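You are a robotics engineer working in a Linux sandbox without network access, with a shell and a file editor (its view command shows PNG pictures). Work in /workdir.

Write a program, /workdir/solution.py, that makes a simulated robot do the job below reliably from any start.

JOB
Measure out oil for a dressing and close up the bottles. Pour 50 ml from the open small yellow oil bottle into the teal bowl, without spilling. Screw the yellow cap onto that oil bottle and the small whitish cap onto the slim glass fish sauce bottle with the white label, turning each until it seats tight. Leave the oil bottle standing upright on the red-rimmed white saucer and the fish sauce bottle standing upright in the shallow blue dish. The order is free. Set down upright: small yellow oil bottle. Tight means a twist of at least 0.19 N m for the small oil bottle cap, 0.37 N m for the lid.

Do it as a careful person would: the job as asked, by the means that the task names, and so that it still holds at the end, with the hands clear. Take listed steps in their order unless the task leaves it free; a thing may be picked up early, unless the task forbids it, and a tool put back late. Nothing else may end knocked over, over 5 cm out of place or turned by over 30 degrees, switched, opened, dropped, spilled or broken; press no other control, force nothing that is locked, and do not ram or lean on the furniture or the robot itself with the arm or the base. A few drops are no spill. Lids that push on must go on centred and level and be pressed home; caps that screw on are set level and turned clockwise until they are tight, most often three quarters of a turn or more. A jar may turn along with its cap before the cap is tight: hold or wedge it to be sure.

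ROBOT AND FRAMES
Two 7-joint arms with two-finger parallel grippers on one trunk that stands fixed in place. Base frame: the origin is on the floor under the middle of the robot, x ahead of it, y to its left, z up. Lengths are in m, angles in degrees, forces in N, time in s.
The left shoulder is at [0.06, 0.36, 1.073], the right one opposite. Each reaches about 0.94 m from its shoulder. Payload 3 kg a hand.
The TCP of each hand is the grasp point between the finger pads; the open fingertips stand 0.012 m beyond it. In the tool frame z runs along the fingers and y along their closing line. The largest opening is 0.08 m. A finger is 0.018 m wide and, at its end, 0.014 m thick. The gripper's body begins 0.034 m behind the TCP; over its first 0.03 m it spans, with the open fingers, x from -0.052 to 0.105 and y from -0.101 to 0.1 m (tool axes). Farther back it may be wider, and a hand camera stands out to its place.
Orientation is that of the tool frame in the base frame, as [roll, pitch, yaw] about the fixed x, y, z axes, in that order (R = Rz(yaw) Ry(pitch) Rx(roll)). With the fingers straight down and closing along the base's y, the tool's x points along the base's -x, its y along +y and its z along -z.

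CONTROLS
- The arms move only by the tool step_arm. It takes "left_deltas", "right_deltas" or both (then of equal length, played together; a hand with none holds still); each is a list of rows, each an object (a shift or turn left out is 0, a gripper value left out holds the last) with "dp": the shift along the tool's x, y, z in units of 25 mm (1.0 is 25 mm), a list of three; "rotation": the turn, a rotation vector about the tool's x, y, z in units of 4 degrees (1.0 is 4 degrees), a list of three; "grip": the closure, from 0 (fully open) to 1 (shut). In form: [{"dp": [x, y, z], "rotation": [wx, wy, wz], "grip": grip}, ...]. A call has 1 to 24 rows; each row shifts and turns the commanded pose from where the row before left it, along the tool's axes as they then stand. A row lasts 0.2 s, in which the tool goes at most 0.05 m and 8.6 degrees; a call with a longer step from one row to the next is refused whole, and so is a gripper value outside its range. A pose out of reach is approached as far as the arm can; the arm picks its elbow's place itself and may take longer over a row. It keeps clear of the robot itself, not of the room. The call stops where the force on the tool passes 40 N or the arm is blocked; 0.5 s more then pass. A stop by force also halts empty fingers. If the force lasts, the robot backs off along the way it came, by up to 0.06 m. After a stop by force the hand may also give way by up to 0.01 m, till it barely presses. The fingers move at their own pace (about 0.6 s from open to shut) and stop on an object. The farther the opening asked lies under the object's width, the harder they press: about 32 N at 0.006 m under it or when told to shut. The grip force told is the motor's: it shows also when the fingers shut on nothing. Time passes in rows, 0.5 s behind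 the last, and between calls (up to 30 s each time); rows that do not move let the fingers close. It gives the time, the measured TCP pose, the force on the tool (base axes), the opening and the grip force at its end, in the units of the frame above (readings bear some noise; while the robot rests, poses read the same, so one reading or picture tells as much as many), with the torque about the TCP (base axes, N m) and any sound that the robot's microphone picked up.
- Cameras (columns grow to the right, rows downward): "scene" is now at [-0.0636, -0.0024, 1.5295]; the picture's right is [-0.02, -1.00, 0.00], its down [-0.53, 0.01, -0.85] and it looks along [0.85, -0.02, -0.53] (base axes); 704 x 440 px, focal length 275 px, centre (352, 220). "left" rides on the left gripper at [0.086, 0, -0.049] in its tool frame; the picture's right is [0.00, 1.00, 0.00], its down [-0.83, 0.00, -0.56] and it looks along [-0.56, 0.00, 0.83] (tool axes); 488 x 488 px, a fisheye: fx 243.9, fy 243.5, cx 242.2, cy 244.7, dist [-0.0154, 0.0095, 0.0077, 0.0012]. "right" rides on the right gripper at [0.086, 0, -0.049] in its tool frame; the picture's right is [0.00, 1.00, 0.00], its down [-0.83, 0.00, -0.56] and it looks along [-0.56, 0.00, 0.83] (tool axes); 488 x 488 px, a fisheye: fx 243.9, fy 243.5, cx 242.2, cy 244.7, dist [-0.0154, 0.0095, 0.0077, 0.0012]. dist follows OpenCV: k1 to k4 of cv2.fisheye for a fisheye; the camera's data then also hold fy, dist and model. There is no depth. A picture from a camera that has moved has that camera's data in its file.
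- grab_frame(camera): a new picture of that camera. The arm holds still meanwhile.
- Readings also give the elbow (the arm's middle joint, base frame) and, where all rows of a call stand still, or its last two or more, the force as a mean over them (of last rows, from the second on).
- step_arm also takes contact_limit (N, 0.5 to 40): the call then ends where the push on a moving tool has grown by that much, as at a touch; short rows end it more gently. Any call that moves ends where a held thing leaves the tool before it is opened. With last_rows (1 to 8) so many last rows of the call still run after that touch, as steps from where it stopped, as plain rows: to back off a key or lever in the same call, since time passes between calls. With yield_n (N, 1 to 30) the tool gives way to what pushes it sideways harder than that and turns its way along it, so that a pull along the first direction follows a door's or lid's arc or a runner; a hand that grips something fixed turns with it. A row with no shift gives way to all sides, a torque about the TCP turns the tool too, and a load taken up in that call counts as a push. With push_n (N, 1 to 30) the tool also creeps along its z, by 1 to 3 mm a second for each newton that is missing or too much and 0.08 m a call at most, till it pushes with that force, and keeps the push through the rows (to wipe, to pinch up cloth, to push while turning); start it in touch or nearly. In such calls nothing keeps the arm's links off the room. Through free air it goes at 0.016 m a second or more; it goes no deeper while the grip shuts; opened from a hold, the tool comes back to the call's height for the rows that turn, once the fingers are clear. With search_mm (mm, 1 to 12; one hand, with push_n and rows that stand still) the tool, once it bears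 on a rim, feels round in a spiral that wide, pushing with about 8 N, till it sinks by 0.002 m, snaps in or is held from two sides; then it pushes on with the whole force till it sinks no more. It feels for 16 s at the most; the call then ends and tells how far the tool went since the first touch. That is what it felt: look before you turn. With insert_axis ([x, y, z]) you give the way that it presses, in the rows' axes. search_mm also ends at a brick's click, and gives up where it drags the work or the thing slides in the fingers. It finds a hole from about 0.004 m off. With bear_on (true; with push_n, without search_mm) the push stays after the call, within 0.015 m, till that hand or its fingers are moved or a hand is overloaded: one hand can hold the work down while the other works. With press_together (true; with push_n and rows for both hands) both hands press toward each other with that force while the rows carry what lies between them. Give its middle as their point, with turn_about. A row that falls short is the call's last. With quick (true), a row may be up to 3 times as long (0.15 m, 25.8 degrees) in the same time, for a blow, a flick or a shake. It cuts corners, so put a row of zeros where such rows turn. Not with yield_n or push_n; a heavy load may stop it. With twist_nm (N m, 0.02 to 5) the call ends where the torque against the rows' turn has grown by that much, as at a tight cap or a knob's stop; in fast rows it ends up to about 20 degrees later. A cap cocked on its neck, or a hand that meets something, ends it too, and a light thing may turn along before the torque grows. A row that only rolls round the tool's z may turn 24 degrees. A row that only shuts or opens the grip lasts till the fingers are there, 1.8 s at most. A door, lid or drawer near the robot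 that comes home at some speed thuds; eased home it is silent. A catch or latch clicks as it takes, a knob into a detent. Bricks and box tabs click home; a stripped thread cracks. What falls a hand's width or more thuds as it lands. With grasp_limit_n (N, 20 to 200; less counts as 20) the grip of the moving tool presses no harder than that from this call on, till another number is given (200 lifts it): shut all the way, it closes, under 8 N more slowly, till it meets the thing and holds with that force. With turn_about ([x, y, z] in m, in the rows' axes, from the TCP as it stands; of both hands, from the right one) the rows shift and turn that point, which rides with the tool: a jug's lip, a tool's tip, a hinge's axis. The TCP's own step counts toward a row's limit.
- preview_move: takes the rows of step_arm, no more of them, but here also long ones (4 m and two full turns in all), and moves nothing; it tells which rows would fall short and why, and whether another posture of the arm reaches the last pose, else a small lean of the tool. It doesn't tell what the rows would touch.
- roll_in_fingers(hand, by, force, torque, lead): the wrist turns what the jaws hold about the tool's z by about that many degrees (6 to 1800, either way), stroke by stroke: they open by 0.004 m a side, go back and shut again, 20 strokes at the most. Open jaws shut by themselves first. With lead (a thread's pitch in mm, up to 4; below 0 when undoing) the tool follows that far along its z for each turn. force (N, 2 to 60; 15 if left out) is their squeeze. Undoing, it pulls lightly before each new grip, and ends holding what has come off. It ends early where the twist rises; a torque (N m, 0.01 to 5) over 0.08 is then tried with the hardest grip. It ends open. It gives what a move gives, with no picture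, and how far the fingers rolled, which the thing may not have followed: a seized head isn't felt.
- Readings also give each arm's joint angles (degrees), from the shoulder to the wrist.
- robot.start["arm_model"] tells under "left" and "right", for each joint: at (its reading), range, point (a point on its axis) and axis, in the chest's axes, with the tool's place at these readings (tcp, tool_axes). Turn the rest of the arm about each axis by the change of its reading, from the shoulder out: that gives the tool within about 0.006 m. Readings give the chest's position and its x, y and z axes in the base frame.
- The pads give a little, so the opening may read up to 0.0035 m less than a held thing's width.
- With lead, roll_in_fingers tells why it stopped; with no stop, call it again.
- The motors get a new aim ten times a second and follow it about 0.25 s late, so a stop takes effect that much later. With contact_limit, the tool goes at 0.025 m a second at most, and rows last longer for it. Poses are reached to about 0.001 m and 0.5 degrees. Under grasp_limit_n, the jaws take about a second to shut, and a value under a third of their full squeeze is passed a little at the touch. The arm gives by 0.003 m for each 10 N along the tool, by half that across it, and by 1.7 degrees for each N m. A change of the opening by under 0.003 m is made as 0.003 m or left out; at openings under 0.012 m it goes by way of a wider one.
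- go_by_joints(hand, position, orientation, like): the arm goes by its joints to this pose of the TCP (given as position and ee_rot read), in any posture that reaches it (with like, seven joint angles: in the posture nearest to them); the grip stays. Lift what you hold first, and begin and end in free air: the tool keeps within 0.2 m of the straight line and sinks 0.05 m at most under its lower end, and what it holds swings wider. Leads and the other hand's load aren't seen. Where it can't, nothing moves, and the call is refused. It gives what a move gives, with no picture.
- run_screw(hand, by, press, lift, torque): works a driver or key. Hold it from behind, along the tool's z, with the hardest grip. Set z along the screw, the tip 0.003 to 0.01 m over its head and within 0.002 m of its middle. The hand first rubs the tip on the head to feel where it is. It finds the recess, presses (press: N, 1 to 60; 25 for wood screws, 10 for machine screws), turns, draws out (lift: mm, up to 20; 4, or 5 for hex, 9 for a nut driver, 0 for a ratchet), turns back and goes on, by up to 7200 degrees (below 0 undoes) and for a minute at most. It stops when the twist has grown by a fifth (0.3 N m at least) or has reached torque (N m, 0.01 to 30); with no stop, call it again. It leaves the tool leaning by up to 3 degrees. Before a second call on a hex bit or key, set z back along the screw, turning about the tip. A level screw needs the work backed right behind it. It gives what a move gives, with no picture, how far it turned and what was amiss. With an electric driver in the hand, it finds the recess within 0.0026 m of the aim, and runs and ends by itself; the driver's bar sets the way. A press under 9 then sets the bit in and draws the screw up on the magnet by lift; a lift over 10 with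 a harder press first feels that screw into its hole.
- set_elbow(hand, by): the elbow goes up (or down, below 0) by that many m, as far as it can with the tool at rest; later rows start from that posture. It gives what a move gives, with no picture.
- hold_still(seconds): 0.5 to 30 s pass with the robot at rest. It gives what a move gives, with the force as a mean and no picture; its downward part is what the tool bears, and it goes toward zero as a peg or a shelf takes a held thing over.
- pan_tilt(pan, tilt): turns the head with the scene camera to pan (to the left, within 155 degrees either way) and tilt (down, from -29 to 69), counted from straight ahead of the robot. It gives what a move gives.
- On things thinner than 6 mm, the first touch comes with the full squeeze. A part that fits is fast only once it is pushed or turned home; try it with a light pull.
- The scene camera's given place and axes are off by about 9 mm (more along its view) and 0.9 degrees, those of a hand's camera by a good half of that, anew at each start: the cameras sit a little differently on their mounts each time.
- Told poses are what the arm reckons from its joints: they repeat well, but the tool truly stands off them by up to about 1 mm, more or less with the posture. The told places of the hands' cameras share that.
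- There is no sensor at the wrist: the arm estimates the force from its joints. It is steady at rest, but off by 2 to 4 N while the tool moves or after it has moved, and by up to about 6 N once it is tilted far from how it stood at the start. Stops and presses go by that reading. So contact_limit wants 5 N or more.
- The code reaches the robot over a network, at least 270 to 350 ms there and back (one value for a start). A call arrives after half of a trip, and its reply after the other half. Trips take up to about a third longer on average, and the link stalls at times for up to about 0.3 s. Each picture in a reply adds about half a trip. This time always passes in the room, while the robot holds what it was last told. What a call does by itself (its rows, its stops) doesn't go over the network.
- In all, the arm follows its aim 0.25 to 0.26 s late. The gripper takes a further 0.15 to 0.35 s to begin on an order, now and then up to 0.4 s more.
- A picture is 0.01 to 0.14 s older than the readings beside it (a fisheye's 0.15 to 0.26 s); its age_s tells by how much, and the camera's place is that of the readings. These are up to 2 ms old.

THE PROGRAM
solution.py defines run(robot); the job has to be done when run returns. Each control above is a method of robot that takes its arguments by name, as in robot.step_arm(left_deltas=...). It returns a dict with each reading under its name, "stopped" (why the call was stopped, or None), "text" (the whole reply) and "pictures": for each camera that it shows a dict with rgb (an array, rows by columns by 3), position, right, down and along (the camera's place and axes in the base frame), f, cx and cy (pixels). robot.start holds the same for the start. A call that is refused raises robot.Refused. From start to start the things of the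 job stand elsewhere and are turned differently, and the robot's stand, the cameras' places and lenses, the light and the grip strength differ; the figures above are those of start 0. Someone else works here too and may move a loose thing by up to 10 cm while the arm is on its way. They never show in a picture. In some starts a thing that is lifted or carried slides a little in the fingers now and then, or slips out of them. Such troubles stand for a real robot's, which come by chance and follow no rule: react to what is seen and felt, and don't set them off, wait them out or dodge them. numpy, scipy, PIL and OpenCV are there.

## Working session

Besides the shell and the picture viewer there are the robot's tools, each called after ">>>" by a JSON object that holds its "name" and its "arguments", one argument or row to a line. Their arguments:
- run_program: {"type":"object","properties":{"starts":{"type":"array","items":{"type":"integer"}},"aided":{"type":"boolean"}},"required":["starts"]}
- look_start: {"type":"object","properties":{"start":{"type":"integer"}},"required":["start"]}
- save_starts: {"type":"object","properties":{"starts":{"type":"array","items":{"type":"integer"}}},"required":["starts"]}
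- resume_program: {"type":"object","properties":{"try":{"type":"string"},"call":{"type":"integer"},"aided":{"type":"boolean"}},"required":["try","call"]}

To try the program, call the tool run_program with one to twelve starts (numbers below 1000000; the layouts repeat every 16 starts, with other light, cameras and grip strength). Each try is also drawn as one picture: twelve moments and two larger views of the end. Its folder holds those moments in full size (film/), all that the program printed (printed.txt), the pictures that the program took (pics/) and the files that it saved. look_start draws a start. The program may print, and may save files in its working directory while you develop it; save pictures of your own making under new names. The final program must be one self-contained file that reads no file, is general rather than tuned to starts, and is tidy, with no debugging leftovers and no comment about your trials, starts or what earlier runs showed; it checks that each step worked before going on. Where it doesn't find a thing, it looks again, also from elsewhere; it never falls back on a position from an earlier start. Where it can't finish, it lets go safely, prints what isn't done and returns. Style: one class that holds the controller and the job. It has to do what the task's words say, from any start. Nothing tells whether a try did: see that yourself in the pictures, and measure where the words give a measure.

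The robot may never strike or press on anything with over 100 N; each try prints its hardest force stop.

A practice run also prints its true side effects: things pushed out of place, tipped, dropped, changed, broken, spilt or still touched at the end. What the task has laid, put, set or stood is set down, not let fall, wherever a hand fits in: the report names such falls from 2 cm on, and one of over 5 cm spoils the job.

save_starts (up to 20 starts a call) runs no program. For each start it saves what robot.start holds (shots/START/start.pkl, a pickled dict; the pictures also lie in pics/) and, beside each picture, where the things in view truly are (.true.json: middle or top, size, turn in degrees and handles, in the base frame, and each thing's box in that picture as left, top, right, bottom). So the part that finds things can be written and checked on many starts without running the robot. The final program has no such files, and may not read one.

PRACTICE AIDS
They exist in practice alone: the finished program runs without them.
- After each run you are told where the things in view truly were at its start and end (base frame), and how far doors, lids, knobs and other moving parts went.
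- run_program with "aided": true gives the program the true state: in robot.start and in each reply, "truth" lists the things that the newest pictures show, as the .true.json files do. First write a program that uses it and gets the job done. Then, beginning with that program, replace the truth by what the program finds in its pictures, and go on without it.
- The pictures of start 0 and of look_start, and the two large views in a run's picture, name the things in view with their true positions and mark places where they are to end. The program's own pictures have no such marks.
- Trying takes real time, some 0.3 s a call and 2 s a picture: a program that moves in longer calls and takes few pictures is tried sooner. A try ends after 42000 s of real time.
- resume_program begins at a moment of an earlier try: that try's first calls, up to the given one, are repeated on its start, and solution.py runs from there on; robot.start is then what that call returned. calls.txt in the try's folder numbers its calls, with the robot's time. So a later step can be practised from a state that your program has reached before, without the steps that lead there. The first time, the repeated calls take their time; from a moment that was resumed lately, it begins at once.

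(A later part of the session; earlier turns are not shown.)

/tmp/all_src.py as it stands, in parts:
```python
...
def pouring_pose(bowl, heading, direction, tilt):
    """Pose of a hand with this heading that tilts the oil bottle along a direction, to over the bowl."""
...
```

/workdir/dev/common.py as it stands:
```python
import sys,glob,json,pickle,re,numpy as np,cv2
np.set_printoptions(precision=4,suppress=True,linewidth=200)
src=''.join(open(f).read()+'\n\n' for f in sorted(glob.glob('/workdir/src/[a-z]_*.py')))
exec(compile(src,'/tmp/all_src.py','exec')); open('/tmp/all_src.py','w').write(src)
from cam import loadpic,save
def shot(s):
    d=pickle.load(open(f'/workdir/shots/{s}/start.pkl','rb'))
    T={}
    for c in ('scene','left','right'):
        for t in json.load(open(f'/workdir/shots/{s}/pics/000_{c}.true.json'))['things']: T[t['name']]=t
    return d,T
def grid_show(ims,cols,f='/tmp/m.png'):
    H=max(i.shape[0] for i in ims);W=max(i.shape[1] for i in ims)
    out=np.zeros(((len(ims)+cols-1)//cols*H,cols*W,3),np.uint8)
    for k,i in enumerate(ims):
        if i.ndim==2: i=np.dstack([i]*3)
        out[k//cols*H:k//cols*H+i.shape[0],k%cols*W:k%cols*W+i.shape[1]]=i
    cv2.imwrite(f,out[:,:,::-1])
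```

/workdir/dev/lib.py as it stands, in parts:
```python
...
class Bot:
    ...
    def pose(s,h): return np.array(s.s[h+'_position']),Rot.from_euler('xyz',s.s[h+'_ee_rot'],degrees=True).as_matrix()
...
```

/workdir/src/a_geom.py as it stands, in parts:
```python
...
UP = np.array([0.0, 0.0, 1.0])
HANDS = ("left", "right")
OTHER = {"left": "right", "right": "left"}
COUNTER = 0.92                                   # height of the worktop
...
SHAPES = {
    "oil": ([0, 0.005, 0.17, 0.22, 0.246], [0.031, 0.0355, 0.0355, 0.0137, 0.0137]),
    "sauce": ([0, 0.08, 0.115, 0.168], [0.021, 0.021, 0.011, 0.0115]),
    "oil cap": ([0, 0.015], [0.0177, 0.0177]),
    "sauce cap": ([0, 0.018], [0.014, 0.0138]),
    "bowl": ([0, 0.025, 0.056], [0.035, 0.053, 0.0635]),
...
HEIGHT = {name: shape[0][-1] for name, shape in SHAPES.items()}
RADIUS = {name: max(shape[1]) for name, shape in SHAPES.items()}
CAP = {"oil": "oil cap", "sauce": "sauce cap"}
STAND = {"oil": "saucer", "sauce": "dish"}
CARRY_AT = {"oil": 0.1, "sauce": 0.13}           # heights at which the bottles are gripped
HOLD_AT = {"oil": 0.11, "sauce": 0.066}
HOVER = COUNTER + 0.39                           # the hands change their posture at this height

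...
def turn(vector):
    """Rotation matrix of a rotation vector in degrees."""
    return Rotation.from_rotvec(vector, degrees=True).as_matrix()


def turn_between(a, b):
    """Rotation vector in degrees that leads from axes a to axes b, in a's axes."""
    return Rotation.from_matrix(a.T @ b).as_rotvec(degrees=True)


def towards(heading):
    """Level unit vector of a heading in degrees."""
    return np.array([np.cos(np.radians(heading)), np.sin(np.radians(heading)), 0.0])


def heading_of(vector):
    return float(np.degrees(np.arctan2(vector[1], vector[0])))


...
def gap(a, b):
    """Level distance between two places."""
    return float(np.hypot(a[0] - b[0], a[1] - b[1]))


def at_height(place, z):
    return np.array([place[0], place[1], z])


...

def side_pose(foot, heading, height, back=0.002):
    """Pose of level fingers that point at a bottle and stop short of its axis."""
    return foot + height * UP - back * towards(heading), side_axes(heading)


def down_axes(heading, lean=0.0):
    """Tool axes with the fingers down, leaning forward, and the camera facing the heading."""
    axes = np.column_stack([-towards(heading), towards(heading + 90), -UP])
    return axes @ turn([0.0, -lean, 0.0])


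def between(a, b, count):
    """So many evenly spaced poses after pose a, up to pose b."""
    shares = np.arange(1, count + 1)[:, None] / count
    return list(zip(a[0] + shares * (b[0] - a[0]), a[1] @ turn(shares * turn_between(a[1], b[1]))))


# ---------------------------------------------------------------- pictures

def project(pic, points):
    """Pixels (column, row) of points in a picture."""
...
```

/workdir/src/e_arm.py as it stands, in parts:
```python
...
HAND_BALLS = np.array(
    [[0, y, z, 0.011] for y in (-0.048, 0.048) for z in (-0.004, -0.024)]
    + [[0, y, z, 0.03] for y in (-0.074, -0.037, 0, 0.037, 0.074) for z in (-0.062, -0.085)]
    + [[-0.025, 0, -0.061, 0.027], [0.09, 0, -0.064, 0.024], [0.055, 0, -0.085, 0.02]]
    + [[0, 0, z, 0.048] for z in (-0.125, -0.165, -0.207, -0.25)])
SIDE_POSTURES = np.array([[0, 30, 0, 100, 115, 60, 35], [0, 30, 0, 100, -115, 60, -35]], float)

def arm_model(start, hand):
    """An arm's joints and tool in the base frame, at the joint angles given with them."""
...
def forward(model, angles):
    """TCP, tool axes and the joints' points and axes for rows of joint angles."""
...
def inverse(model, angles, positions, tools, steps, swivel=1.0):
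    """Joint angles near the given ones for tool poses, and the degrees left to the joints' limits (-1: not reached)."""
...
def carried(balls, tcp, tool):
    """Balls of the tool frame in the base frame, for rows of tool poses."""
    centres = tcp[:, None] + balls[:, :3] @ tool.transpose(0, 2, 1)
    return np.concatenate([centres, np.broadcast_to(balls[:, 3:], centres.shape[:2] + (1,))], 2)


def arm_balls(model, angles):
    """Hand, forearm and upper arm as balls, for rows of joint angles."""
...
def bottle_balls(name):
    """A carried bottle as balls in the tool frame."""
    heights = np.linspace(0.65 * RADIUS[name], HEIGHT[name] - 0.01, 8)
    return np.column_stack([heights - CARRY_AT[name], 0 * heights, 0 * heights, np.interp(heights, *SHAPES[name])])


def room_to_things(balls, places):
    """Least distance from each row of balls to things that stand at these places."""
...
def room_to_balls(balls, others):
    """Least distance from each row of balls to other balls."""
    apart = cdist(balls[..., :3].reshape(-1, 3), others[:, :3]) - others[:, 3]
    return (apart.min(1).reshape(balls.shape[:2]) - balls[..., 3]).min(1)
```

```bash
cd /workdir; cat > src/f_job.py <<'EOF'
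# ---------------------------------------------------------------- the job

class Job:
    """Measures out the oil, caps both bottles and stands them on their dishes.

    Every step starts and ends with both hands empty and at rest. A step that meets trouble raises
    RuntimeError, lets go on its way out, and is planned anew after a fresh look round.
    """

    def __init__(self, robot):
        self.robot = robot
        self.state = dict(robot.start)
        self.arms = {hand: arm_model(robot.start, hand) for hand in HANDS}
        self.offsets = {}                        # of the hand cameras from their nominal places
        self.scene_shift = np.zeros(2)           # of the scene camera's picture, in pixels
        self.inward, self.edge = None, None      # the worktop's front edge
        self.places = {}                         # the foot of each thing
        self.rests = {}                          # each arm's joint angles at rest
        self.holding = dict.fromkeys(HANDS)
        self.full_volume = None                  # millilitres in the oil bottle before the first pour
        self.poured = 0.0
        self.flow_gain = 1.0
        self.done = set()

    # ------------------------------------------------------------ planning
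    # A rating tells how much room a motion leaves, to things and to the joints' limits:
    # 1 and more is ample, 0 and less is none.

    def depth(self, place):
        """How far a place lies behind the worktop's front edge."""
        return place @ self.inward - self.edge

    def but(self, *names):
        return {name: place for name, place in self.places.items() if name not in names}

    def resting_balls(self, hand):
        return arm_balls(self.arms[hand], self.rests[hand][None])[0]

    def rest_pose(self, hand):
        tcp, tool, _, _ = forward(self.arms[hand], self.rests[hand][None])
        return tcp[0], tool[0]

    def choose_rests(self):
        """Rest postures: high before the worktop, well apart, the cameras facing the things."""
        middle = np.mean(list(self.places.values()), 0)
        for hand, side in zip(HANDS, (1, -1)):
            arm = self.arms[hand]
            position = at_height(arm["point"][1] + 0.4 * towards(heading_of(self.inward) + 8 * side), HOVER + 0.03)
            tool = down_axes(heading_of(middle - position), 10)
            self.rests[hand] = inverse(arm, DOWN_POSTURE[None], position[None], tool[None], 40, 0.0)[0][0]

    def room(self, balls, places):
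        """Least distance from each row of balls to the things and to what stands behind, beside and over them."""
        saucer = self.places["saucer"]
        where = np.stack([self.depth(balls[..., :3]), (balls[..., :3] - saucer) @ np.cross(UP, self.inward),
                          balls[..., 2] - COUNTER], -1)
        blocks = [([FREE_DEPTH, -9, 0], [9, -0.125, 0.29]),
                  ([max(FREE_DEPTH, self.depth(saucer) + 0.1), -0.125, 0], [9, 9, 0.29]),
                  ([0.04, 0.22, 0], [9, 9, 0.33]),
                  ([0.28, -9, 0.53], [9, 9, 9])]
        apart = [np.linalg.norm(where - np.clip(where, low, high), axis=-1) for low, high in blocks]
        return np.minimum((np.min(apart, 0) - balls[..., 3]).min(1), room_to_things(balls, places))

    def rate_postures(self, hand, angles, places, others=None):
        balls = arm_balls(self.arms[hand], angles)
        others = np.vstack([TRUNK_BALLS, self.resting_balls(OTHER[hand]) if others is None else others])
        body = balls[:, 4:]
        above = np.hypot(np.minimum(self.depth(body[..., :3]) + 0.02, 0), np.maximum(body[..., 2] - COUNTER, 0))
        return np.min([self.room(balls, places) / 0.03, room_to_balls(balls, others) / 0.04,
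                       ((above - body[..., 3]).min(1) - 0.004) / 0.006], 0)

    def rate(self, hand, angles, paths, places, others=None, load=None, onto=None, fresh=False):
        """Ratings of paths that are followed from the given joint angles, and the angles at their ends.

        A load is a carried bottle, which may come near the thing named by onto. With fresh, the
        angles only suggest the kind of posture for the first pose.
        """
        ratings = np.full(len(paths), 1.6)
        angles = np.array(np.broadcast_to(angles, (len(paths), 7)))
        for k in range(len(paths[0]) if paths else 0):
            live = np.flatnonzero(ratings > 0)
            if not len(live):
                break
            tcp, tool = (np.array([paths[i][k][part] for i in live]) for part in (0, 1))
            steps, swivel = (25, 0.0) if fresh and k == 0 else (8, 1.0)
            angles[live], margin = inverse(self.arms[hand], angles[live], tcp, tool, steps, swivel)
            found = [ratings[live], (margin - 4) / 16, self.rate_postures(hand, angles[live], places, others)]
            if load:
                around = {name: place for name, place in places.items() if name != onto}
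                found.append(self.room(carried(bottle_balls(load), tcp, tool), around) / 0.015)
            ratings[live] = np.min(found, 0)
        return ratings, angles

    def rate_swing(self, hand, angles, places):
        """Ratings of the ways by joints between these angles and the rest posture."""
        shares = (0.15, 0.3, 0.5, 0.7, 0.85)
        return np.min([self.rate_postures(hand, angles + s * (self.rests[hand] - angles), places) for s in shares], 0) - 0.5

    def side_way(self, foot, heading, height):
        """The way out of a side grip: back, up, and forward of the worktop."""
        position, tool = side_pose(foot, heading, height, STAND_OFF)
        above = at_height(position, HOVER)
        front = above - self.inward * max(self.depth(above) - 0.05, 0)
        return [(position, tool), (at_height((above + front) / 2, HOVER - 0.07), tool), (front, tool)]

    def rate_side_ways(self, hand, angles, foot, headings, height, places, others=None, fresh=False):
        """Ratings of the ways from side grips to rest, and the joint angles at the grips and high up."""
        grips = [side_pose(foot, heading, height) for heading in headings]
        at_grip, low = self.rate(hand, angles, [[grip] for grip in grips], places, others, fresh=fresh)
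        ways = [spaced(self.side_way(foot, heading, height), 2) for heading in headings]
        on_way, high = self.rate(hand, low, ways, places)
        return np.min([at_grip, on_way, self.rate_swing(hand, high, places)], 0), low, high

    def side_grips(self, hand, foot, height, places, others=None):
        """The ways to grip a bottle from the side, best first."""
        headings = np.repeat(heading_of(self.inward) + np.arange(-100, 101, 10), len(SIDE_POSTURES))
        seeds = np.tile(SIDE_POSTURES, (len(headings) // len(SIDE_POSTURES), 1))
        ratings, low, high = self.rate_side_ways(hand, seeds, foot, headings, height, places, others, fresh=True)
        return [dict(rating=ratings[i], hand=hand, heading=headings[i], height=height, angles=low[i], high=high[i])
                for i in np.argsort(-ratings) if ratings[i] > 0]

    def routes(self, start, end, lift):
        """Ways for a hand with a bottle from one pose to over another, each with what speaks against it."""
        for rise, bend, cost in ((lift, 0, 0), (lift, 0.07, 0.15), (0.095, 0, 0.3), (0.095, 0.1, 0.4), (0.21, 0, 0.7)):
            z = max(start[0][2] + rise, end[0][2])
            middle = between(start, end, 2)[0]
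            middle = middle[0] - bend * self.inward, middle[1]
            yield [(at_height(position, z), tool) for position, tool in (start, middle, end)], cost

    def plan_carry(self, name, source, target, onto=None, places=None):
        """The best way to carry a bottle from one place to another with one hand."""
        places = places or self.but(name)
        height, best = CARRY_AT[name], NO_PLAN
        for hand in HANDS:
            ends = self.side_grips(hand, target, height, places)[:8]
            grips = self.side_grips(hand, source, height, places)[:8] if ends else []
            options = [dict(grip, route=route, end=end["heading"], cost=cost + abs(end["heading"] - grip["heading"]) / 400)
                       for grip in grips for end in ends if grip["angles"][4] * end["angles"][4] > 0
                       for route, cost in self.routes(side_pose(source, grip["heading"], height),
                                                      side_pose(target, end["heading"], height), LIFT[name])]
            if options:
                ratings, angles = self.rate(hand, [o["angles"] for o in options],
                                            [spaced(o["route"], 4) for o in options], places, load=name, onto=onto)
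                leaving = self.rate_side_ways(hand, angles, target, [o["end"] for o in options], height, places)[0]
                best = best_of([best] + rated(options, ratings, leaving))
        return dict(best, target=target)

    def plan_pour(self, source):
        """The best way to take the oil bottle from a place and tilt it over the bowl."""
        places, bowl, options = self.but("oil"), self.places["bowl"], []
        for hand in HANDS:
            grips = self.side_grips(hand, source, CARRY_AT["oil"], places)[:8]
            tilts = [dict(facing=facing, direction=facing + skew, angles=seed, rating=9, cost=abs(abs(skew) - 35) / 100)
                     for facing in heading_of(self.inward) + np.arange(-90, 91, 10) for skew in (-48, -35, -22, 22, 35, 48)
                     for seed in SIDE_POSTURES if any(seed[4] * grip["angles"][4] > 0 for grip in grips)]

            def rate_tilting(options, angles, fresh):
                paths = [[pouring_pose(bowl, o["facing"], o["direction"], tilt) for tilt in (0, 20, 35, 50, 63, 76, 89)]
                         for o in options]
                return self.rate(hand, angles, paths, places, load="oil", onto="bowl", fresh=fresh)[0]

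            if not tilts:
                continue
            tilts = sorted(rated(tilts, rate_tilting(tilts, [t["angles"] for t in tilts], True)), key=worth)[-14:]
            pairs = [dict(grip, facing=tilt["facing"], direction=tilt["direction"], route=route,
                          cost=tilt["cost"] + cost + gap(route[0][0], route[-1][0]) + abs(tilt["facing"] - grip["heading"]) / 400)
                     for grip in grips for tilt in tilts if grip["angles"][4] * tilt["angles"][4] > 0
                     for route, cost in self.routes(side_pose(source, grip["heading"], grip["height"]),
                                                    pouring_pose(bowl, tilt["facing"], tilt["direction"], 0), LIFT["oil"])]
            ratings, angles = self.rate(hand, [p["angles"] for p in pairs], [spaced(p["route"], 3) for p in pairs],
                                        places, load="oil")
            options += rated(pairs, ratings, rate_tilting(pairs, angles, False))
        return best_of(options)

    def top_way(self, hand, position, tool):
        """The way out of a grip from above: up, and on toward the shoulder as far as the reach demands."""
        shoulder, way = self.arms[hand]["point"][1], []
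        for z, stretch in ((position[2] + 0.03, 9), (max(position[2] + 0.04, COUNTER + 0.13), 0.71), (COUNTER + 0.31, 0.7)):
            reach = np.sqrt(stretch ** 2 - (z + 0.207 - shoulder[2]) ** 2) + 0.088
            way.append((at_height(shoulder + (position - shoulder) * min(1, reach / gap(position, shoulder)), z), tool))
        return way

    def plan_pick(self, hand, cap, places, others=None):
        """The best way to pick up a cap from above, with room for a quarter turn that centres it."""
        position = self.places[cap] + CAP_GRIP * UP
        tools = [down_axes(heading) for heading in heading_of(position - self.arms[hand]["point"][1]) + np.arange(-105, 196, 15)]
        paths = [[(position, tool @ turn([0, 0, roll])) for roll in (0, 30, 60, 90)]
                 + self.top_way(hand, position, tool @ turn([0, 0, 90])) for tool in tools]
        ratings, _ = self.rate(hand, DOWN_POSTURE, paths, places, others, fresh=True)
        return best_of([dict(rating=rating, tool=tool, cost=abs(k - 10) / 100) for k, (rating, tool) in enumerate(zip(ratings, tools))])

    def screwing_pose(self, hand, name, foot):
        """Pose at which a cap meets its bottle, with the wrist wound back for a long clockwise turn."""
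        position = foot + (HEIGHT[name] + 0.005) * UP
        return position, down_axes(heading_of(position - self.arms[hand]["point"][1]) + WOUND_BACK[hand])

    def free_spots(self, name):
        """Places near the front of the worktop where a bottle can stand with room around it."""
        along = np.cross(UP, self.inward)
        spots = [(self.edge + depth) * self.inward + side * along + COUNTER * UP
                 for depth in np.arange(RADIUS[name] + 0.025, 0.2, 0.03)
                 for side in np.arange(self.places["dish"] @ along - 0.02, self.places["saucer"] @ along, 0.03)]
        return [spot for spot in spots
                if all(gap(spot, place) > RADIUS[name] + RADIUS[other] + 0.025 for other, place in self.but(name).items())]

    def plan_capping(self, name, spots):
        """The best of these spots for capping a bottle, with the grips of the holding and the turning hand."""
        cap, here, places, best = CAP[name], self.places[name], self.but(name), NO_PLAN
        options = []
        for hand in HANDS:
            if self.plan_pick(hand, cap, self.but(name, cap))["rating"] > 0:
                poses = [self.screwing_pose(hand, name, spot) for spot in spots]
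                paths = [self.top_way(hand, position, tool)[::-1] + [(position, tool @ turn([0, 0, roll])) for roll in range(0, 241, 60)]
                         for position, tool in poses]
                ratings, angles = self.rate(hand, DOWN_POSTURE, paths, places, TRUNK_BALLS, fresh=True)
                options += [dict(rating=rating, capper=hand, spot=spot, arm=arm_balls(self.arms[hand], a[None])[0, WRIST_BALLS:],
                                 cost=0.0 if spot is here else 0.3 + gap(spot, here) / 2)
                            for rating, spot, a in zip(ratings, spots, angles)]
        for option in sorted(options, key=lambda o: o["cost"] - min(o["rating"], 1)):
            holder, spot = OTHER[option["capper"]], option["spot"]

            def still_best(plan):
                option["rating"] = min(option["rating"], plan["rating"], 1.1)
                return option["rating"] > 0 and worth(option) > worth(best) + 0.05

            around = dict(self.but(cap), **{name: spot})
            if not still_best(option) or not still_best(self.plan_pick(option["capper"], cap, around)):
                continue
            holds = []
            for grip in self.side_grips(holder, spot, HOLD_AT[name], places, option["arm"])[:5]:
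                pick = self.plan_pick(option["capper"], cap, around, arm_balls(self.arms[holder], grip["angles"][None])[0])
                holds.append(dict(rating=min(grip["rating"], pick["rating"]), cost=0, grip=grip, tool=pick["tool"]))
            hold = best_of(holds)
            if not still_best(hold):
                continue
            carry = None if spot is here else self.plan_carry(name, here, spot)
            if carry is None or still_best(carry):
                best = dict(option, grip=hold["grip"], tool=hold["tool"], carry=carry)
        return best

    def plan_detour(self, name, plan_from):
        """A carry to a free spot from which a step, planned by plan_from(spot), has more room."""
        here, best = self.places[name], NO_PLAN
        spots = sorted(self.free_spots(name), key=lambda spot: -min(gap(spot, p) - RADIUS[n] for n, p in self.but(name).items()))
        tried = []
        for spot in spots:
            if len(tried) < 12 and best["rating"] < 1 and all(gap(spot, other) > 0.07 for other in tried):
                tried.append(spot)
                onward = plan_from(spot)["rating"]
                if onward > max(best["rating"], 0):
                    carry = self.plan_carry(name, here, spot)
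                    best = best_of([best, dict(carry, rating=min(carry["rating"], onward))])
        return best
EOF
python - <<'EOF'
s=open('src/a_geom.py').read()
s=s.replace('''HOVER = COUNTER''','''LIFT = {"oil": 0.04, "sauce": 0.05}
CAP_GRIP = 0.014                                 # height of the TCP over a gripped cap's rim
STAND_OFF = 0.09                                 # from a bottle's axis to the TCP before a side grip
FREE_DEPTH = 0.32                                # tubs and boxes stand farther back on the worktop
HOVER = COUNTER''')
s=s.replace('back=0.002','back=0.003')
s=s.replace('''

# ---------------------------------------------------------------- pictures''','''

def spaced(poses, count):
    """A path through the poses with each leg cut into so many pieces."""
    return poses[:1] + [pose for a, b in zip(poses, poses[1:]) for pose in between(a, b, count)]


# ---------------------------------------------------------------- pictures''')
open('src/a_geom.py','w').write(s)
s=open('src/e_arm.py').read()
s=s.replace('''SIDE_POSTURES =''','''WRIST_BALLS = len(HAND_BALLS) - 4
TRUNK_BALLS = np.array([[0, 0, z, 0.16] for z in (0.9, 1.05, 1.2, 1.35, 1.5)])
WOUND_BACK = {"left": 80, "right": 170}          # heading, from the arm's own, that leaves 250 degrees clockwise
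NO_PLAN = dict(rating=-1.0, cost=9.0)
DOWN_POSTURE = np.array([0, 20, 0, 90, 0, 70, -45], float)
SIDE_POSTURES =''')
s+='''

def worth(plan):
    """A plan's rating, less what speaks against it; the first bit of room counts most."""
    return 2 * np.sqrt(plan["rating"]) - plan["cost"] if plan["rating"] > 0 else -9.0


def best_of(plans):
    return max(plans, key=worth, default=NO_PLAN)


def rated(plans, *ratings):
    """The plans with their ratings lowered to the least of further ones."""
    return [dict(plan, rating=min(plan["rating"], *more)) for plan, *more in zip(plans, *ratings)]
'''
open('src/e_arm.py','w').write(s)
EOF
cat > dev/t15.py <<'EOF'
from common import *
import time,types
LAY=pickle.load(open('/workdir/dev/layouts.pkl','rb'))
def mkjob(l):
    d,T=shot(l%16); P,n,dist=LAY[l%16]; side=np.cross(UP,n); P={k:v.copy() for k,v in P.items()}
    u0=P['oil cap']@side
    P['sauce cap']=(dist+0.067)*n+(u0-0.33)*side+COUNTER*UP
    if l>=16:
        r=np.random.default_rng(l); B={'oil':(-.17,.01,.04,.23),'bowl':(-.3,-.07,.12,.25),'saucer':(.14,.33,.07,.37),'sauce':(-.46,-.13,.025,.18),'dish':(-.5,-.4,.09,.25)}
        while 1:
            for k,b in B.items(): P[k]=(dist+r.uniform(*b[2:]))*n+(u0+r.uniform(*b[:2]))*side+COUNTER*UP
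            if all(gap(P[a],P[b])>RADIUS[a]+RADIUS[b]+0.035 for a in P for b in P if a<b): break
    j=Job(types.SimpleNamespace(start=d)); j.places=P; j.inward=n; j.edge=dist; j.choose_rests(); return j
def show(j,p):
    if p['rating']<=0: return 'FAIL'
    return '%s%.0f>%.0f %.2f/%.1f'%(p['hand'][0],p['heading']-heading_of(j.inward),p.get('end',p.get('direction'))-heading_of(j.inward),p['rating'],p['cost'])
def finish(j,name):
    out=''; p=j.plan_capping(name,[j.places[name]]+j.free_spots(name))
    if p['rating']<=0: return f' | cap {name} FAIL'
    out+=f' | cap {name} '+('carry '+show(j,p['carry']) if p['carry'] else '')+' d%.2f hold %s%.0f %.2f'%(j.depth(p['spot']),p['grip']['hand'][0],p['grip']['heading']-heading_of(j.inward),p['rating'])
    j.places[name]=p['spot']; del j.places[CAP[name]]
    f=lambda s:j.plan_carry(name,s,j.places[STAND[name]],STAND[name]); p=f(p['spot']); out+=' put '+show(j,p)
    if p['rating']<0.4: out+=' detour '+show(j,j.plan_detour(name,f))
    j.places[name]=j.places[STAND[name]]; return out
if __name__=='__main__':
  for l in map(int,sys.argv[2:]):
    j=mkjob(l); t0=time.time(); line=str(l)
    if sys.argv[1]=='s': line+=finish(j,'sauce')
    p=j.plan_pour(j.places['oil']); line+=' | pour '+show(j,p)
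    if p['rating']<0.4: line+=' detour '+show(j,j.plan_detour('oil',j.plan_pour))
    line+=finish(j,'oil')
    if sys.argv[1]=='o': line+=finish(j,'sauce')
    print(line,'%.0fs'%(time.time()-t0),flush=True)
EOF
cd dev; export OMP_NUM_THREADS=1; (python t15.py o $(seq 0 15) > /tmp/o.txt 2>&1 &) ; timeout 570 python t15.py s $(seq 0 15) > /tmp/s.txt 2>&1; cat /tmp/o.txt /tmp/s.txt
```

```text
0 | pour l-50>-85 1.35/0.0 | cap oil carry l-60>-60 1.54/0.0 d0.06 hold r70 1.07 put l-50>-30 1.10/0.1 | cap sauce carry r70>70 1.60/0.0 d0.11 hold l-60 0.79 put l-70>-70 1.60/0.0 7s
1 | pour l-50>-85 1.41/0.0 | cap oil FAIL | cap sauce  d0.02 hold l-70 0.82 put r70>60 1.60/0.0 1s
2 | pour l-50>-95 1.30/0.0 | cap oil carry l-50>-50 1.30/0.0 d0.06 hold r-10 0.24 put l-50>-30 1.10/0.1 | cap sauce carry l-70>-70 1.60/0.0 d0.05 hold l-70 0.77 put r70>50 1.47/0.1 3s
3 | pour l10>-25 1.60/0.0 | cap oil carry l-70>-70 1.60/0.0 d0.06 hold r60 1.10 put l-60>-20 0.90/0.1 | cap sauce carry r70>70 1.60/0.0 d0.05 hold l-90 1.10 put r60>40 1.60/0.1 4s
4 | pour r0>-35 0.60/0.1 | cap oil carry l-50>-60 1.38/0.0 d0.09 hold r60 1.10 put l-60>-30 1.10/0.1 | cap sauce carry l-100>-100 1.60/0.0 d0.08 hold l-80 1.10 put r60>50 1.60/0.0 5s
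5 | pour l10>5 1.52/0.1 | cap oil carry l-60>-60 1.60/0.0 d0.06 hold r70 0.56 put l-50>-30 1.10/0.1 | cap sauce carry r80>80 1.60/0.0 d0.08 hold l-50 1.10 put r10>-20 1.42/0.1 5s
6 | pour l-50>-82 0.64/0.2 | cap oil FAIL | cap sauce  d0.05 hold l-50 0.93 put r70>50 1.60/0.0 2s
7 | pour l0>-25 1.17/0.0 | cap oil  d0.06 hold r60 0.89 put l-60>-30 1.10/0.1 | cap sauce carry r70>70 1.54/0.0 d0.08 hold l-70 0.81 put r70>40 1.30/0.2 8s
8 | pour l10>-5 1.44/0.1 | cap oil carry l-70>-70 1.60/0.0 d0.06 hold r60 0.57 put l-60>-20 1.10/0.1 | cap sauce carry l-70>-70 1.60/0.0 d0.08 hold l-60 1.00 put r70>40 1.25/0.1 8s
9 | pour l-50>-85 0.89/0.0 | cap oil carry l-50>-60 1.60/0.0 d0.06 hold r0 0.58 put l-60>-30 1.10/0.1 | cap sauce carry l-70>-70 1.60/0.0 d0.08 hold l-80 1.10 put r10>-20 1.15/0.1 6s
10 | pour l20>-48 0.61/0.3 | cap oil FAIL | cap sauce FAIL 5s
11 | pour l30>65 0.46/1.1 | cap oil carry l30>20 0.46/0.7 d0.12 hold r50 0.46 put FAIL detour FAIL | cap sauce carry r80>70 1.55/0.0 d0.05 hold r50 0.45 put l-10>0 0.90/0.0 8s
12 | pour l-50>-85 0.87/0.1 | cap oil carry l-60>-60 1.47/0.0 d0.06 hold r10 0.92 put l-60>-20 0.63/0.1 | cap sauce carry r80>80 1.60/0.0 d0.11 hold l-60 1.07 put r70>70 1.60/0.0 4s
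13 | pour l-70>-115 1.23/0.0 | cap oil carry l-60>-60 1.24/0.0 d0.06 hold r60 0.17 put l-60>-40 1.10/0.1 | cap sauce carry l-70>-70 1.38/0.1 d0.08 hold l-60 0.03 put r10>-20 1.19/0.4 3s
0 | cap sauce carry r70>70 1.60/0.0 d0.05 hold l-60 0.79 put r90>90 1.60/0.0 | pour l-50>-85 1.35/0.0 | cap oil carry l-60>-60 1.54/0.0 d0.06 hold r70 1.07 put l-50>-30 1.10/0.1 6s
1 | cap sauce  d0.02 hold l-70 0.82 put r70>60 1.60/0.0 | pour l-50>-85 1.41/0.0 | cap oil carry l-50>-60 1.60/0.0 d0.06 hold r70 1.10 put l-50>-30 1.10/0.1 3s
2 | cap sauce carry l-70>-70 1.60/0.0 d0.05 hold l-70 0.77 put r70>50 1.47/0.1 | pour l-50>-95 1.30/0.0 | cap oil carry l-50>-50 1.30/0.0 d0.06 hold r60 1.08 put l20>30 1.10/0.0 4s
3 | cap sauce FAIL | pour l10>-25 1.60/0.0 | cap oil carry l-70>-70 1.60/0.0 d0.06 hold r60 1.10 put l-60>-20 0.90/0.1 5s
4 | cap sauce carry r80>80 1.60/0.0 d0.08 hold l-60 0.92 put r60>50 1.57/0.0 | pour r0>-35 0.60/0.1 | cap oil carry l-50>-60 1.38/0.0 d0.09 hold r60 1.10 put l-60>-30 1.10/0.1 7s
5 | cap sauce FAIL | pour l10>5 1.52/0.1 | cap oil carry l-60>-60 1.60/0.0 d0.06 hold r70 0.56 put l-50>-30 1.10/0.1 5s
6 | cap sauce  d0.05 hold l-50 0.93 put r70>50 1.60/0.0 | pour l10>-25 1.23/0.2 | cap oil carry l-50>-60 1.38/0.0 d0.09 hold r70 1.10 put l-60>-30 1.10/0.1 3s
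7 | cap sauce carry r90>90 1.60/0.0 d0.05 hold r80 0.05 put r-20>-20 1.27/0.0 | pour l0>-25 1.17/0.0 | cap oil  d0.06 hold r70 1.10 put l-60>-30 1.10/0.1 4s
8 | cap sauce FAIL | pour l10>-5 1.44/0.1 | cap oil carry l-70>-70 1.60/0.0 d0.06 hold r60 0.57 put l-60>-20 1.10/0.1 7s
9 | cap sauce carry l-70>-70 1.60/0.0 d0.05 hold l-60 1.10 put r70>40 1.14/0.1 | pour r10>-55 1.09/0.2 | cap oil carry l-50>-60 1.60/0.0 d0.09 hold r60 1.10 put l-60>-30 1.10/0.1 6s
10 | cap sauce FAIL | pour l20>-48 0.61/0.3 | cap oil FAIL 5s
11 | cap sauce carry r80>70 1.55/0.0 d0.05 hold r50 0.45 put l-10>0 0.90/0.0 | pour l50>15 1.09/0.4 | cap oil carry l50>40 1.09/0.0 d0.09 hold r70 0.72 put FAIL detour FAIL 6s
12 | cap sauce carry r80>80 1.60/0.0 d0.05 hold l-20 0.06 put r70>70 1.60/0.0 | pour l10>-25 1.60/0.0 | cap oil carry l-60>-60 1.59/0.0 d0.09 hold r70 1.10 put l-60>-20 0.66/0.1 5s
13 | cap sauce carry l-80>-80 1.46/0.1 d0.05 hold l0 0.03 put r70>70 1.26/0.3 | pour l-70>-115 1.23/0.0 | cap oil carry l-60>-60 1.24/0.0 d0.06 hold r60 0.17 put l-60>-40 1.10/0.1 3s
14 | cap sauce carry r100>100 1.60/0.0 d0.05 hold r80 0.40 put r60>50 1.60/0.0 | pour l10>-25 0.95/0.1 | cap oil  d0.04 hold r70 1.10 put l-70>-20 1.10/0.1 3s
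15 | cap sauce carry r100>100 1.60/0.0 d0.05 hold l-60 0.80 put r60>60 1.60/0.0 | pour l20>-25 1.37/0.2 | cap oil carry l20>20 1.37/0.0 d0.09 hold r60 1.10 put l20>30 1.10/0.0 4s
```

```bash
cd /workdir; cat > src/g_ctl.py <<'EOF'
    # ------------------------------------------------------------ controller

    def call(self, control, **arguments):
        try:
            reply = getattr(self.robot, control)(**arguments)
        except self.robot.Refused as refusal:
            raise RuntimeError(f"{control} was refused: {refusal}") from None
        self.state.update(reply)
        return reply

    def pose(self, hand):
        tool = Rotation.from_euler("xyz", self.state[hand + "_ee_rot"], degrees=True).as_matrix()
        return np.array(self.state[hand + "_position"]), tool

    def angles(self, hand):
        return np.array(self.state[hand + "_joint angles"])

    def opening(self, hand):
        return self.state[hand + "_gripper_width"]

    def follow(self, hand, poses, **options):
        """Leads a hand through poses, one to a row. Returns why it was stopped, or None."""
        for first in range(0, len(poses), 24):
            path = [self.pose(hand)] + poses[first:first + 24]
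            rows = [dict(dp=(a[1].T @ (b[0] - a[0]) / 0.025).tolist(), rotation=(turn_between(a[1], b[1]) / 4).tolist())
                    for a, b in zip(path, path[1:])]
            stopped = self.call("step_arm", **{hand + "_deltas": rows}, **options)["stopped"]
            if stopped:
                return stopped
        return None

    def legs(self, hand, poses, step, angle):
        """The way from where a hand is through the poses, in steps of at most that length and angle."""
        path = []
        for a, b in zip([self.pose(hand)] + poses, poses):
            size = max(np.linalg.norm(b[0] - a[0]) / step, np.linalg.norm(turn_between(a[1], b[1])) / angle)
            path += between(a, b, max(1, int(np.ceil(size))))
        return path

    def move(self, hand, poses, step=0.035, angle=7.5):
        """Moves a hand through free air along the poses, and checks that it got there."""
        stopped = self.follow(hand, self.legs(hand, poses, step, angle))
        position, tool = self.pose(hand)
        if stopped or np.linalg.norm(position - poses[-1][0]) > 0.006 or np.linalg.norm(turn_between(tool, poses[-1][1])) > 3:
            raise RuntimeError(f"the {hand} hand didn't get where it should: {stopped or 'out of reach'}")

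    def lower(self, hand, z, force):
        """Lowers a hand slowly to a height, or till it touches with that force. Tells whether it touched."""
        position, tool = self.pose(hand)
        return bool(self.follow(hand, self.legs(hand, [(at_height(position, z), tool)], 0.003, 1), contact_limit=force))

    def swing(self, hand, angles):
        """Takes an arm by its joints to another posture."""
        tcp, tool, _, _ = forward(self.arms[hand], angles[None])
        with warnings.catch_warnings():
            warnings.simplefilter("ignore")      # level fingers lie on the Euler angles' pole
            orientation = Rotation.from_matrix(tool[0]).as_euler("xyz", degrees=True)
        stopped = self.call("go_by_joints", hand=hand, position=tcp[0].tolist(), orientation=orientation.tolist(),
                            like=angles.tolist())["stopped"]
        if stopped:
            raise RuntimeError(f"the {hand} arm was stopped: {stopped}")

    def open(self, hand, width=0.08):
        self.call("step_arm", **{hand + "_deltas": [dict(grip=1 - width / 0.08)]})
        self.holding[hand] = None

    def grip(self, hand, name, width):
        """Shuts a hand on a thing, and checks that it is about as wide as it should be."""
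        self.call("step_arm", **{hand + "_deltas": [dict(grip=1.0), {}, {}]}, grasp_limit_n=30 if name == "oil" else 200)
        if not 0.72 * width < self.opening(hand) < width + 0.005:
            raise RuntimeError(f"the {hand} hand missed the {TITLE[name]}")
        self.holding[hand] = name
EOF
python - <<'EOF'
s=open('src/a_geom.py').read()
s=s.replace('''CAP = {''','''TITLE = {name: name for name in SHAPES} | {"oil": "oil bottle", "sauce": "fish sauce bottle"}
CAP = {''')
open('src/a_geom.py','w').write(s)
s=open('dev/common.py').read()
s=s.replace("+'\\n\\n' for f","+'\\n' for f").replace("; open('/tmp/all_src.py','w').write(src)","\nimport linecache; linecache.cache['/tmp/all_src.py']=(len(src),None,src.splitlines(True),'/tmp/all_src.py')")
open('dev/common.py','w').write(s)
EOF
cat > dev/devjob.py <<'EOF'
from common import *
import time,os,traceback
TN={'oil':'small oil bottle','oil cap':'small oil bottle cap','bowl':'cheese bowl','saucer':'saucer','sauce':'fish sauce bottle','sauce cap':'lid','dish':'shallow dish'}
NT={v:k for k,v in TN.items()}
class Dev(Job):
    def __init__(s,robot):
        s.log=open('log.txt','w',buffering=1); s.n=0; s.T={}; s.t0=time.time(); s.start=int(os.getcwd().split('start')[-1]); super().__init__(robot); s.note_truth(robot.start)
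    def say(s,*a): print(*a,file=s.log)
    def note_truth(s,r):
        for t in r.get('truth') or []:
            if t['name'] in NT: s.T[NT[t['name']]]=t
    def call(s,control,**k):
        t0=time.time(); r=super().call(control,**k); s.n+=1
        if control=='grab_frame': s.say(s.n,'pic',k['camera']); return r
        h=k.get('hand') or ('left' if 'left_deltas' in k else 'right' if 'right_deltas' in k else None)
        extra=[l for l in r['text'].split('\n') if not l.startswith(('left_','right_','chest','head','t:')) and 'joints allow' not in l]
        o={a:b for a,b in k.items() if a not in ('left_deltas','right_deltas','hand','position','orientation','like')}
        for hh in ([h] if h else HANDS):
            g=lambda x:s.state[hh+'_'+x]
            s.say(s.n,control[:5],hh[0],'t%.1f w%.0f'%(s.state['t'],time.time()-t0),g('position'),'F',g('force'),'Tz',g('torque')[2],'g',g('gripper_width'),g('finger_force'),'q',[round(x) for x in g('joint angles')],o or '',(r['stopped'] or '')[:150],extra or '')
        return r
EOF
cat > solution.py <<'EOF'
import sys,os
sys.path.insert(0,'/workdir/dev')
from devjob import *
LAY=pickle.load(open('/workdir/dev/layouts.pkl','rb'))
# start: bottle, held, offset mm, way of turning
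CASE={1:('sauce',1,(0,0),'own'),17:('sauce',1,(2.5,0),'roll'),33:('sauce',0,(0,0),'own'),49:('sauce',1,(0,-3.5),'own'),
      6:('sauce',1,(0,1.5),'own'),22:('sauce',0,(0,0),'own'),38:('sauce',1,(-2,-2),'roll'),
      7:('oil',1,(0,0),'own'),23:('oil',1,(2.5,0),'roll'),39:('oil',0,(0,0),'own'),55:('oil',1,(0,-3.5),'own'),71:('oil',1,(-1.5,1.5),'own')}
def run(robot):
    j=Dev(robot); name,held,off,way=CASE[j.start]; cap=CAP[name]
    P,j.inward,j.edge=LAY[j.start%16]; j.places=dict(P); j.choose_rests()
    def pic(h):
        j.call('grab_frame',camera=h)
        for k in (name,cap):
            if k in j.T: j.places[k]=at_height(j.T[k]['centre'],COUNTER)
        j.say('   TRUTH',*[(j.T[k]['centre'],j.T[k].get('turn')) for k in (name,cap) if k in j.T])
    for h in HANDS: j.swing(h,j.rests[h]); pic(h)
    j.say(j.T[name])
    p=j.plan_capping(name,[j.places[name]]); g=p['grip']; H,C=g['hand'],p['capper']; foot=j.places[name]
    way_h=j.side_way(foot,g['heading'],g['height'])
    if held:
        j.swing(H,g['high']); pic(H)
        j.move(H,[way_h[1],side_pose(foot,g['heading'],0.13,0.09)]); pic(H); j.move(H,[way_h[0]]); pic(H)
        foot=j.places[name]; j.move(H,[side_pose(foot,g['heading'],g['height'],0.04)],0.02); pic(H)
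        j.move(H,[side_pose(foot,g['heading'],g['height'])],0.02); j.grip(H,name,2*RADIUS[name]); pic(H)
    pos=j.places[cap]+CAP_GRIP*UP; tool=p['tool']; w=j.top_way(C,pos,tool); t2=tool@turn([0,0,90]); D=2*RADIUS[cap]
    j.move(C,w[:0:-1]); pic(C); pos=j.places[cap]+CAP_GRIP*UP
    j.move(C,[(pos+0.03*UP,tool)]); pic(C); j.open(C,D+0.02); j.move(C,[(pos,tool)],0.015); j.grip(C,cap,D); j.open(C,D+0.012); j.move(C,[(pos,t2)]); j.grip(C,cap,D); pic(C)
    s,st=j.screwing_pose(C,name,j.places[name]); s=s+np.r_[off,0]/1000
    up=j.top_way(C,pos,t2); dn=j.top_way(C,s,st)[::-1]
    mid=((up[-1][0]+dn[0][0])/2,down_axes(heading_of(s-j.arms[C]['point'][1])+(0 if C=='left' else 60)))
    j.move(C,up+[mid]+dn); pic(C); j.move(C,[(s+0.016*UP,st)]); pic(C)
    j.lower(C,s[2]-0.006,6); pic(C); z0=j.pose(C)[0][2]
    j.call('step_arm',**{C+'_deltas':[{}]*3},push_n=8,search_mm=5); pic(C); z1=j.pose(C)[0][2]
    tq={'oil':0.35,'sauce':0.55}[name]; out=[]
    j.call('hold_still',seconds=0.5)
    if way=='own':
        for k in range(3):
            if k:
                j.open(C,D+0.01); j.call('step_arm',**{C+'_deltas':[{'rotation':[0,0,-done/48]}]*12}); j.grip(C,cap,D)
            q0=j.angles(C)[6]
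            r=j.call('step_arm',**{C+'_deltas':[{'rotation':[0,0,2.4]}]*24},push_n=8 if held else 28,twist_nm=tq); done=abs(j.angles(C)[6]-q0)
            j.call('hold_still',seconds=0.5); pic(C); out.append('%.0f%s'%(done,'!' if r['stopped'] else ''))
    if held:
        for k in range(2):
            r=j.call('roll_in_fingers',hand=C,by=720 if way=='roll' else 180,force=20,torque=tq,lead=3); pic(C)
    j.open(C,D+0.012); j.move(C,[(j.pose(C)[0]+0.03*UP,j.pose(C)[1])]); pic(C)
    if held: j.open(H); j.move(H,way_h); j.swing(H,j.rests[H])
    print('wall %.0f'%(time.time()-j.t0),z0,z1,out)
EOF
```

```text
(no output)
```

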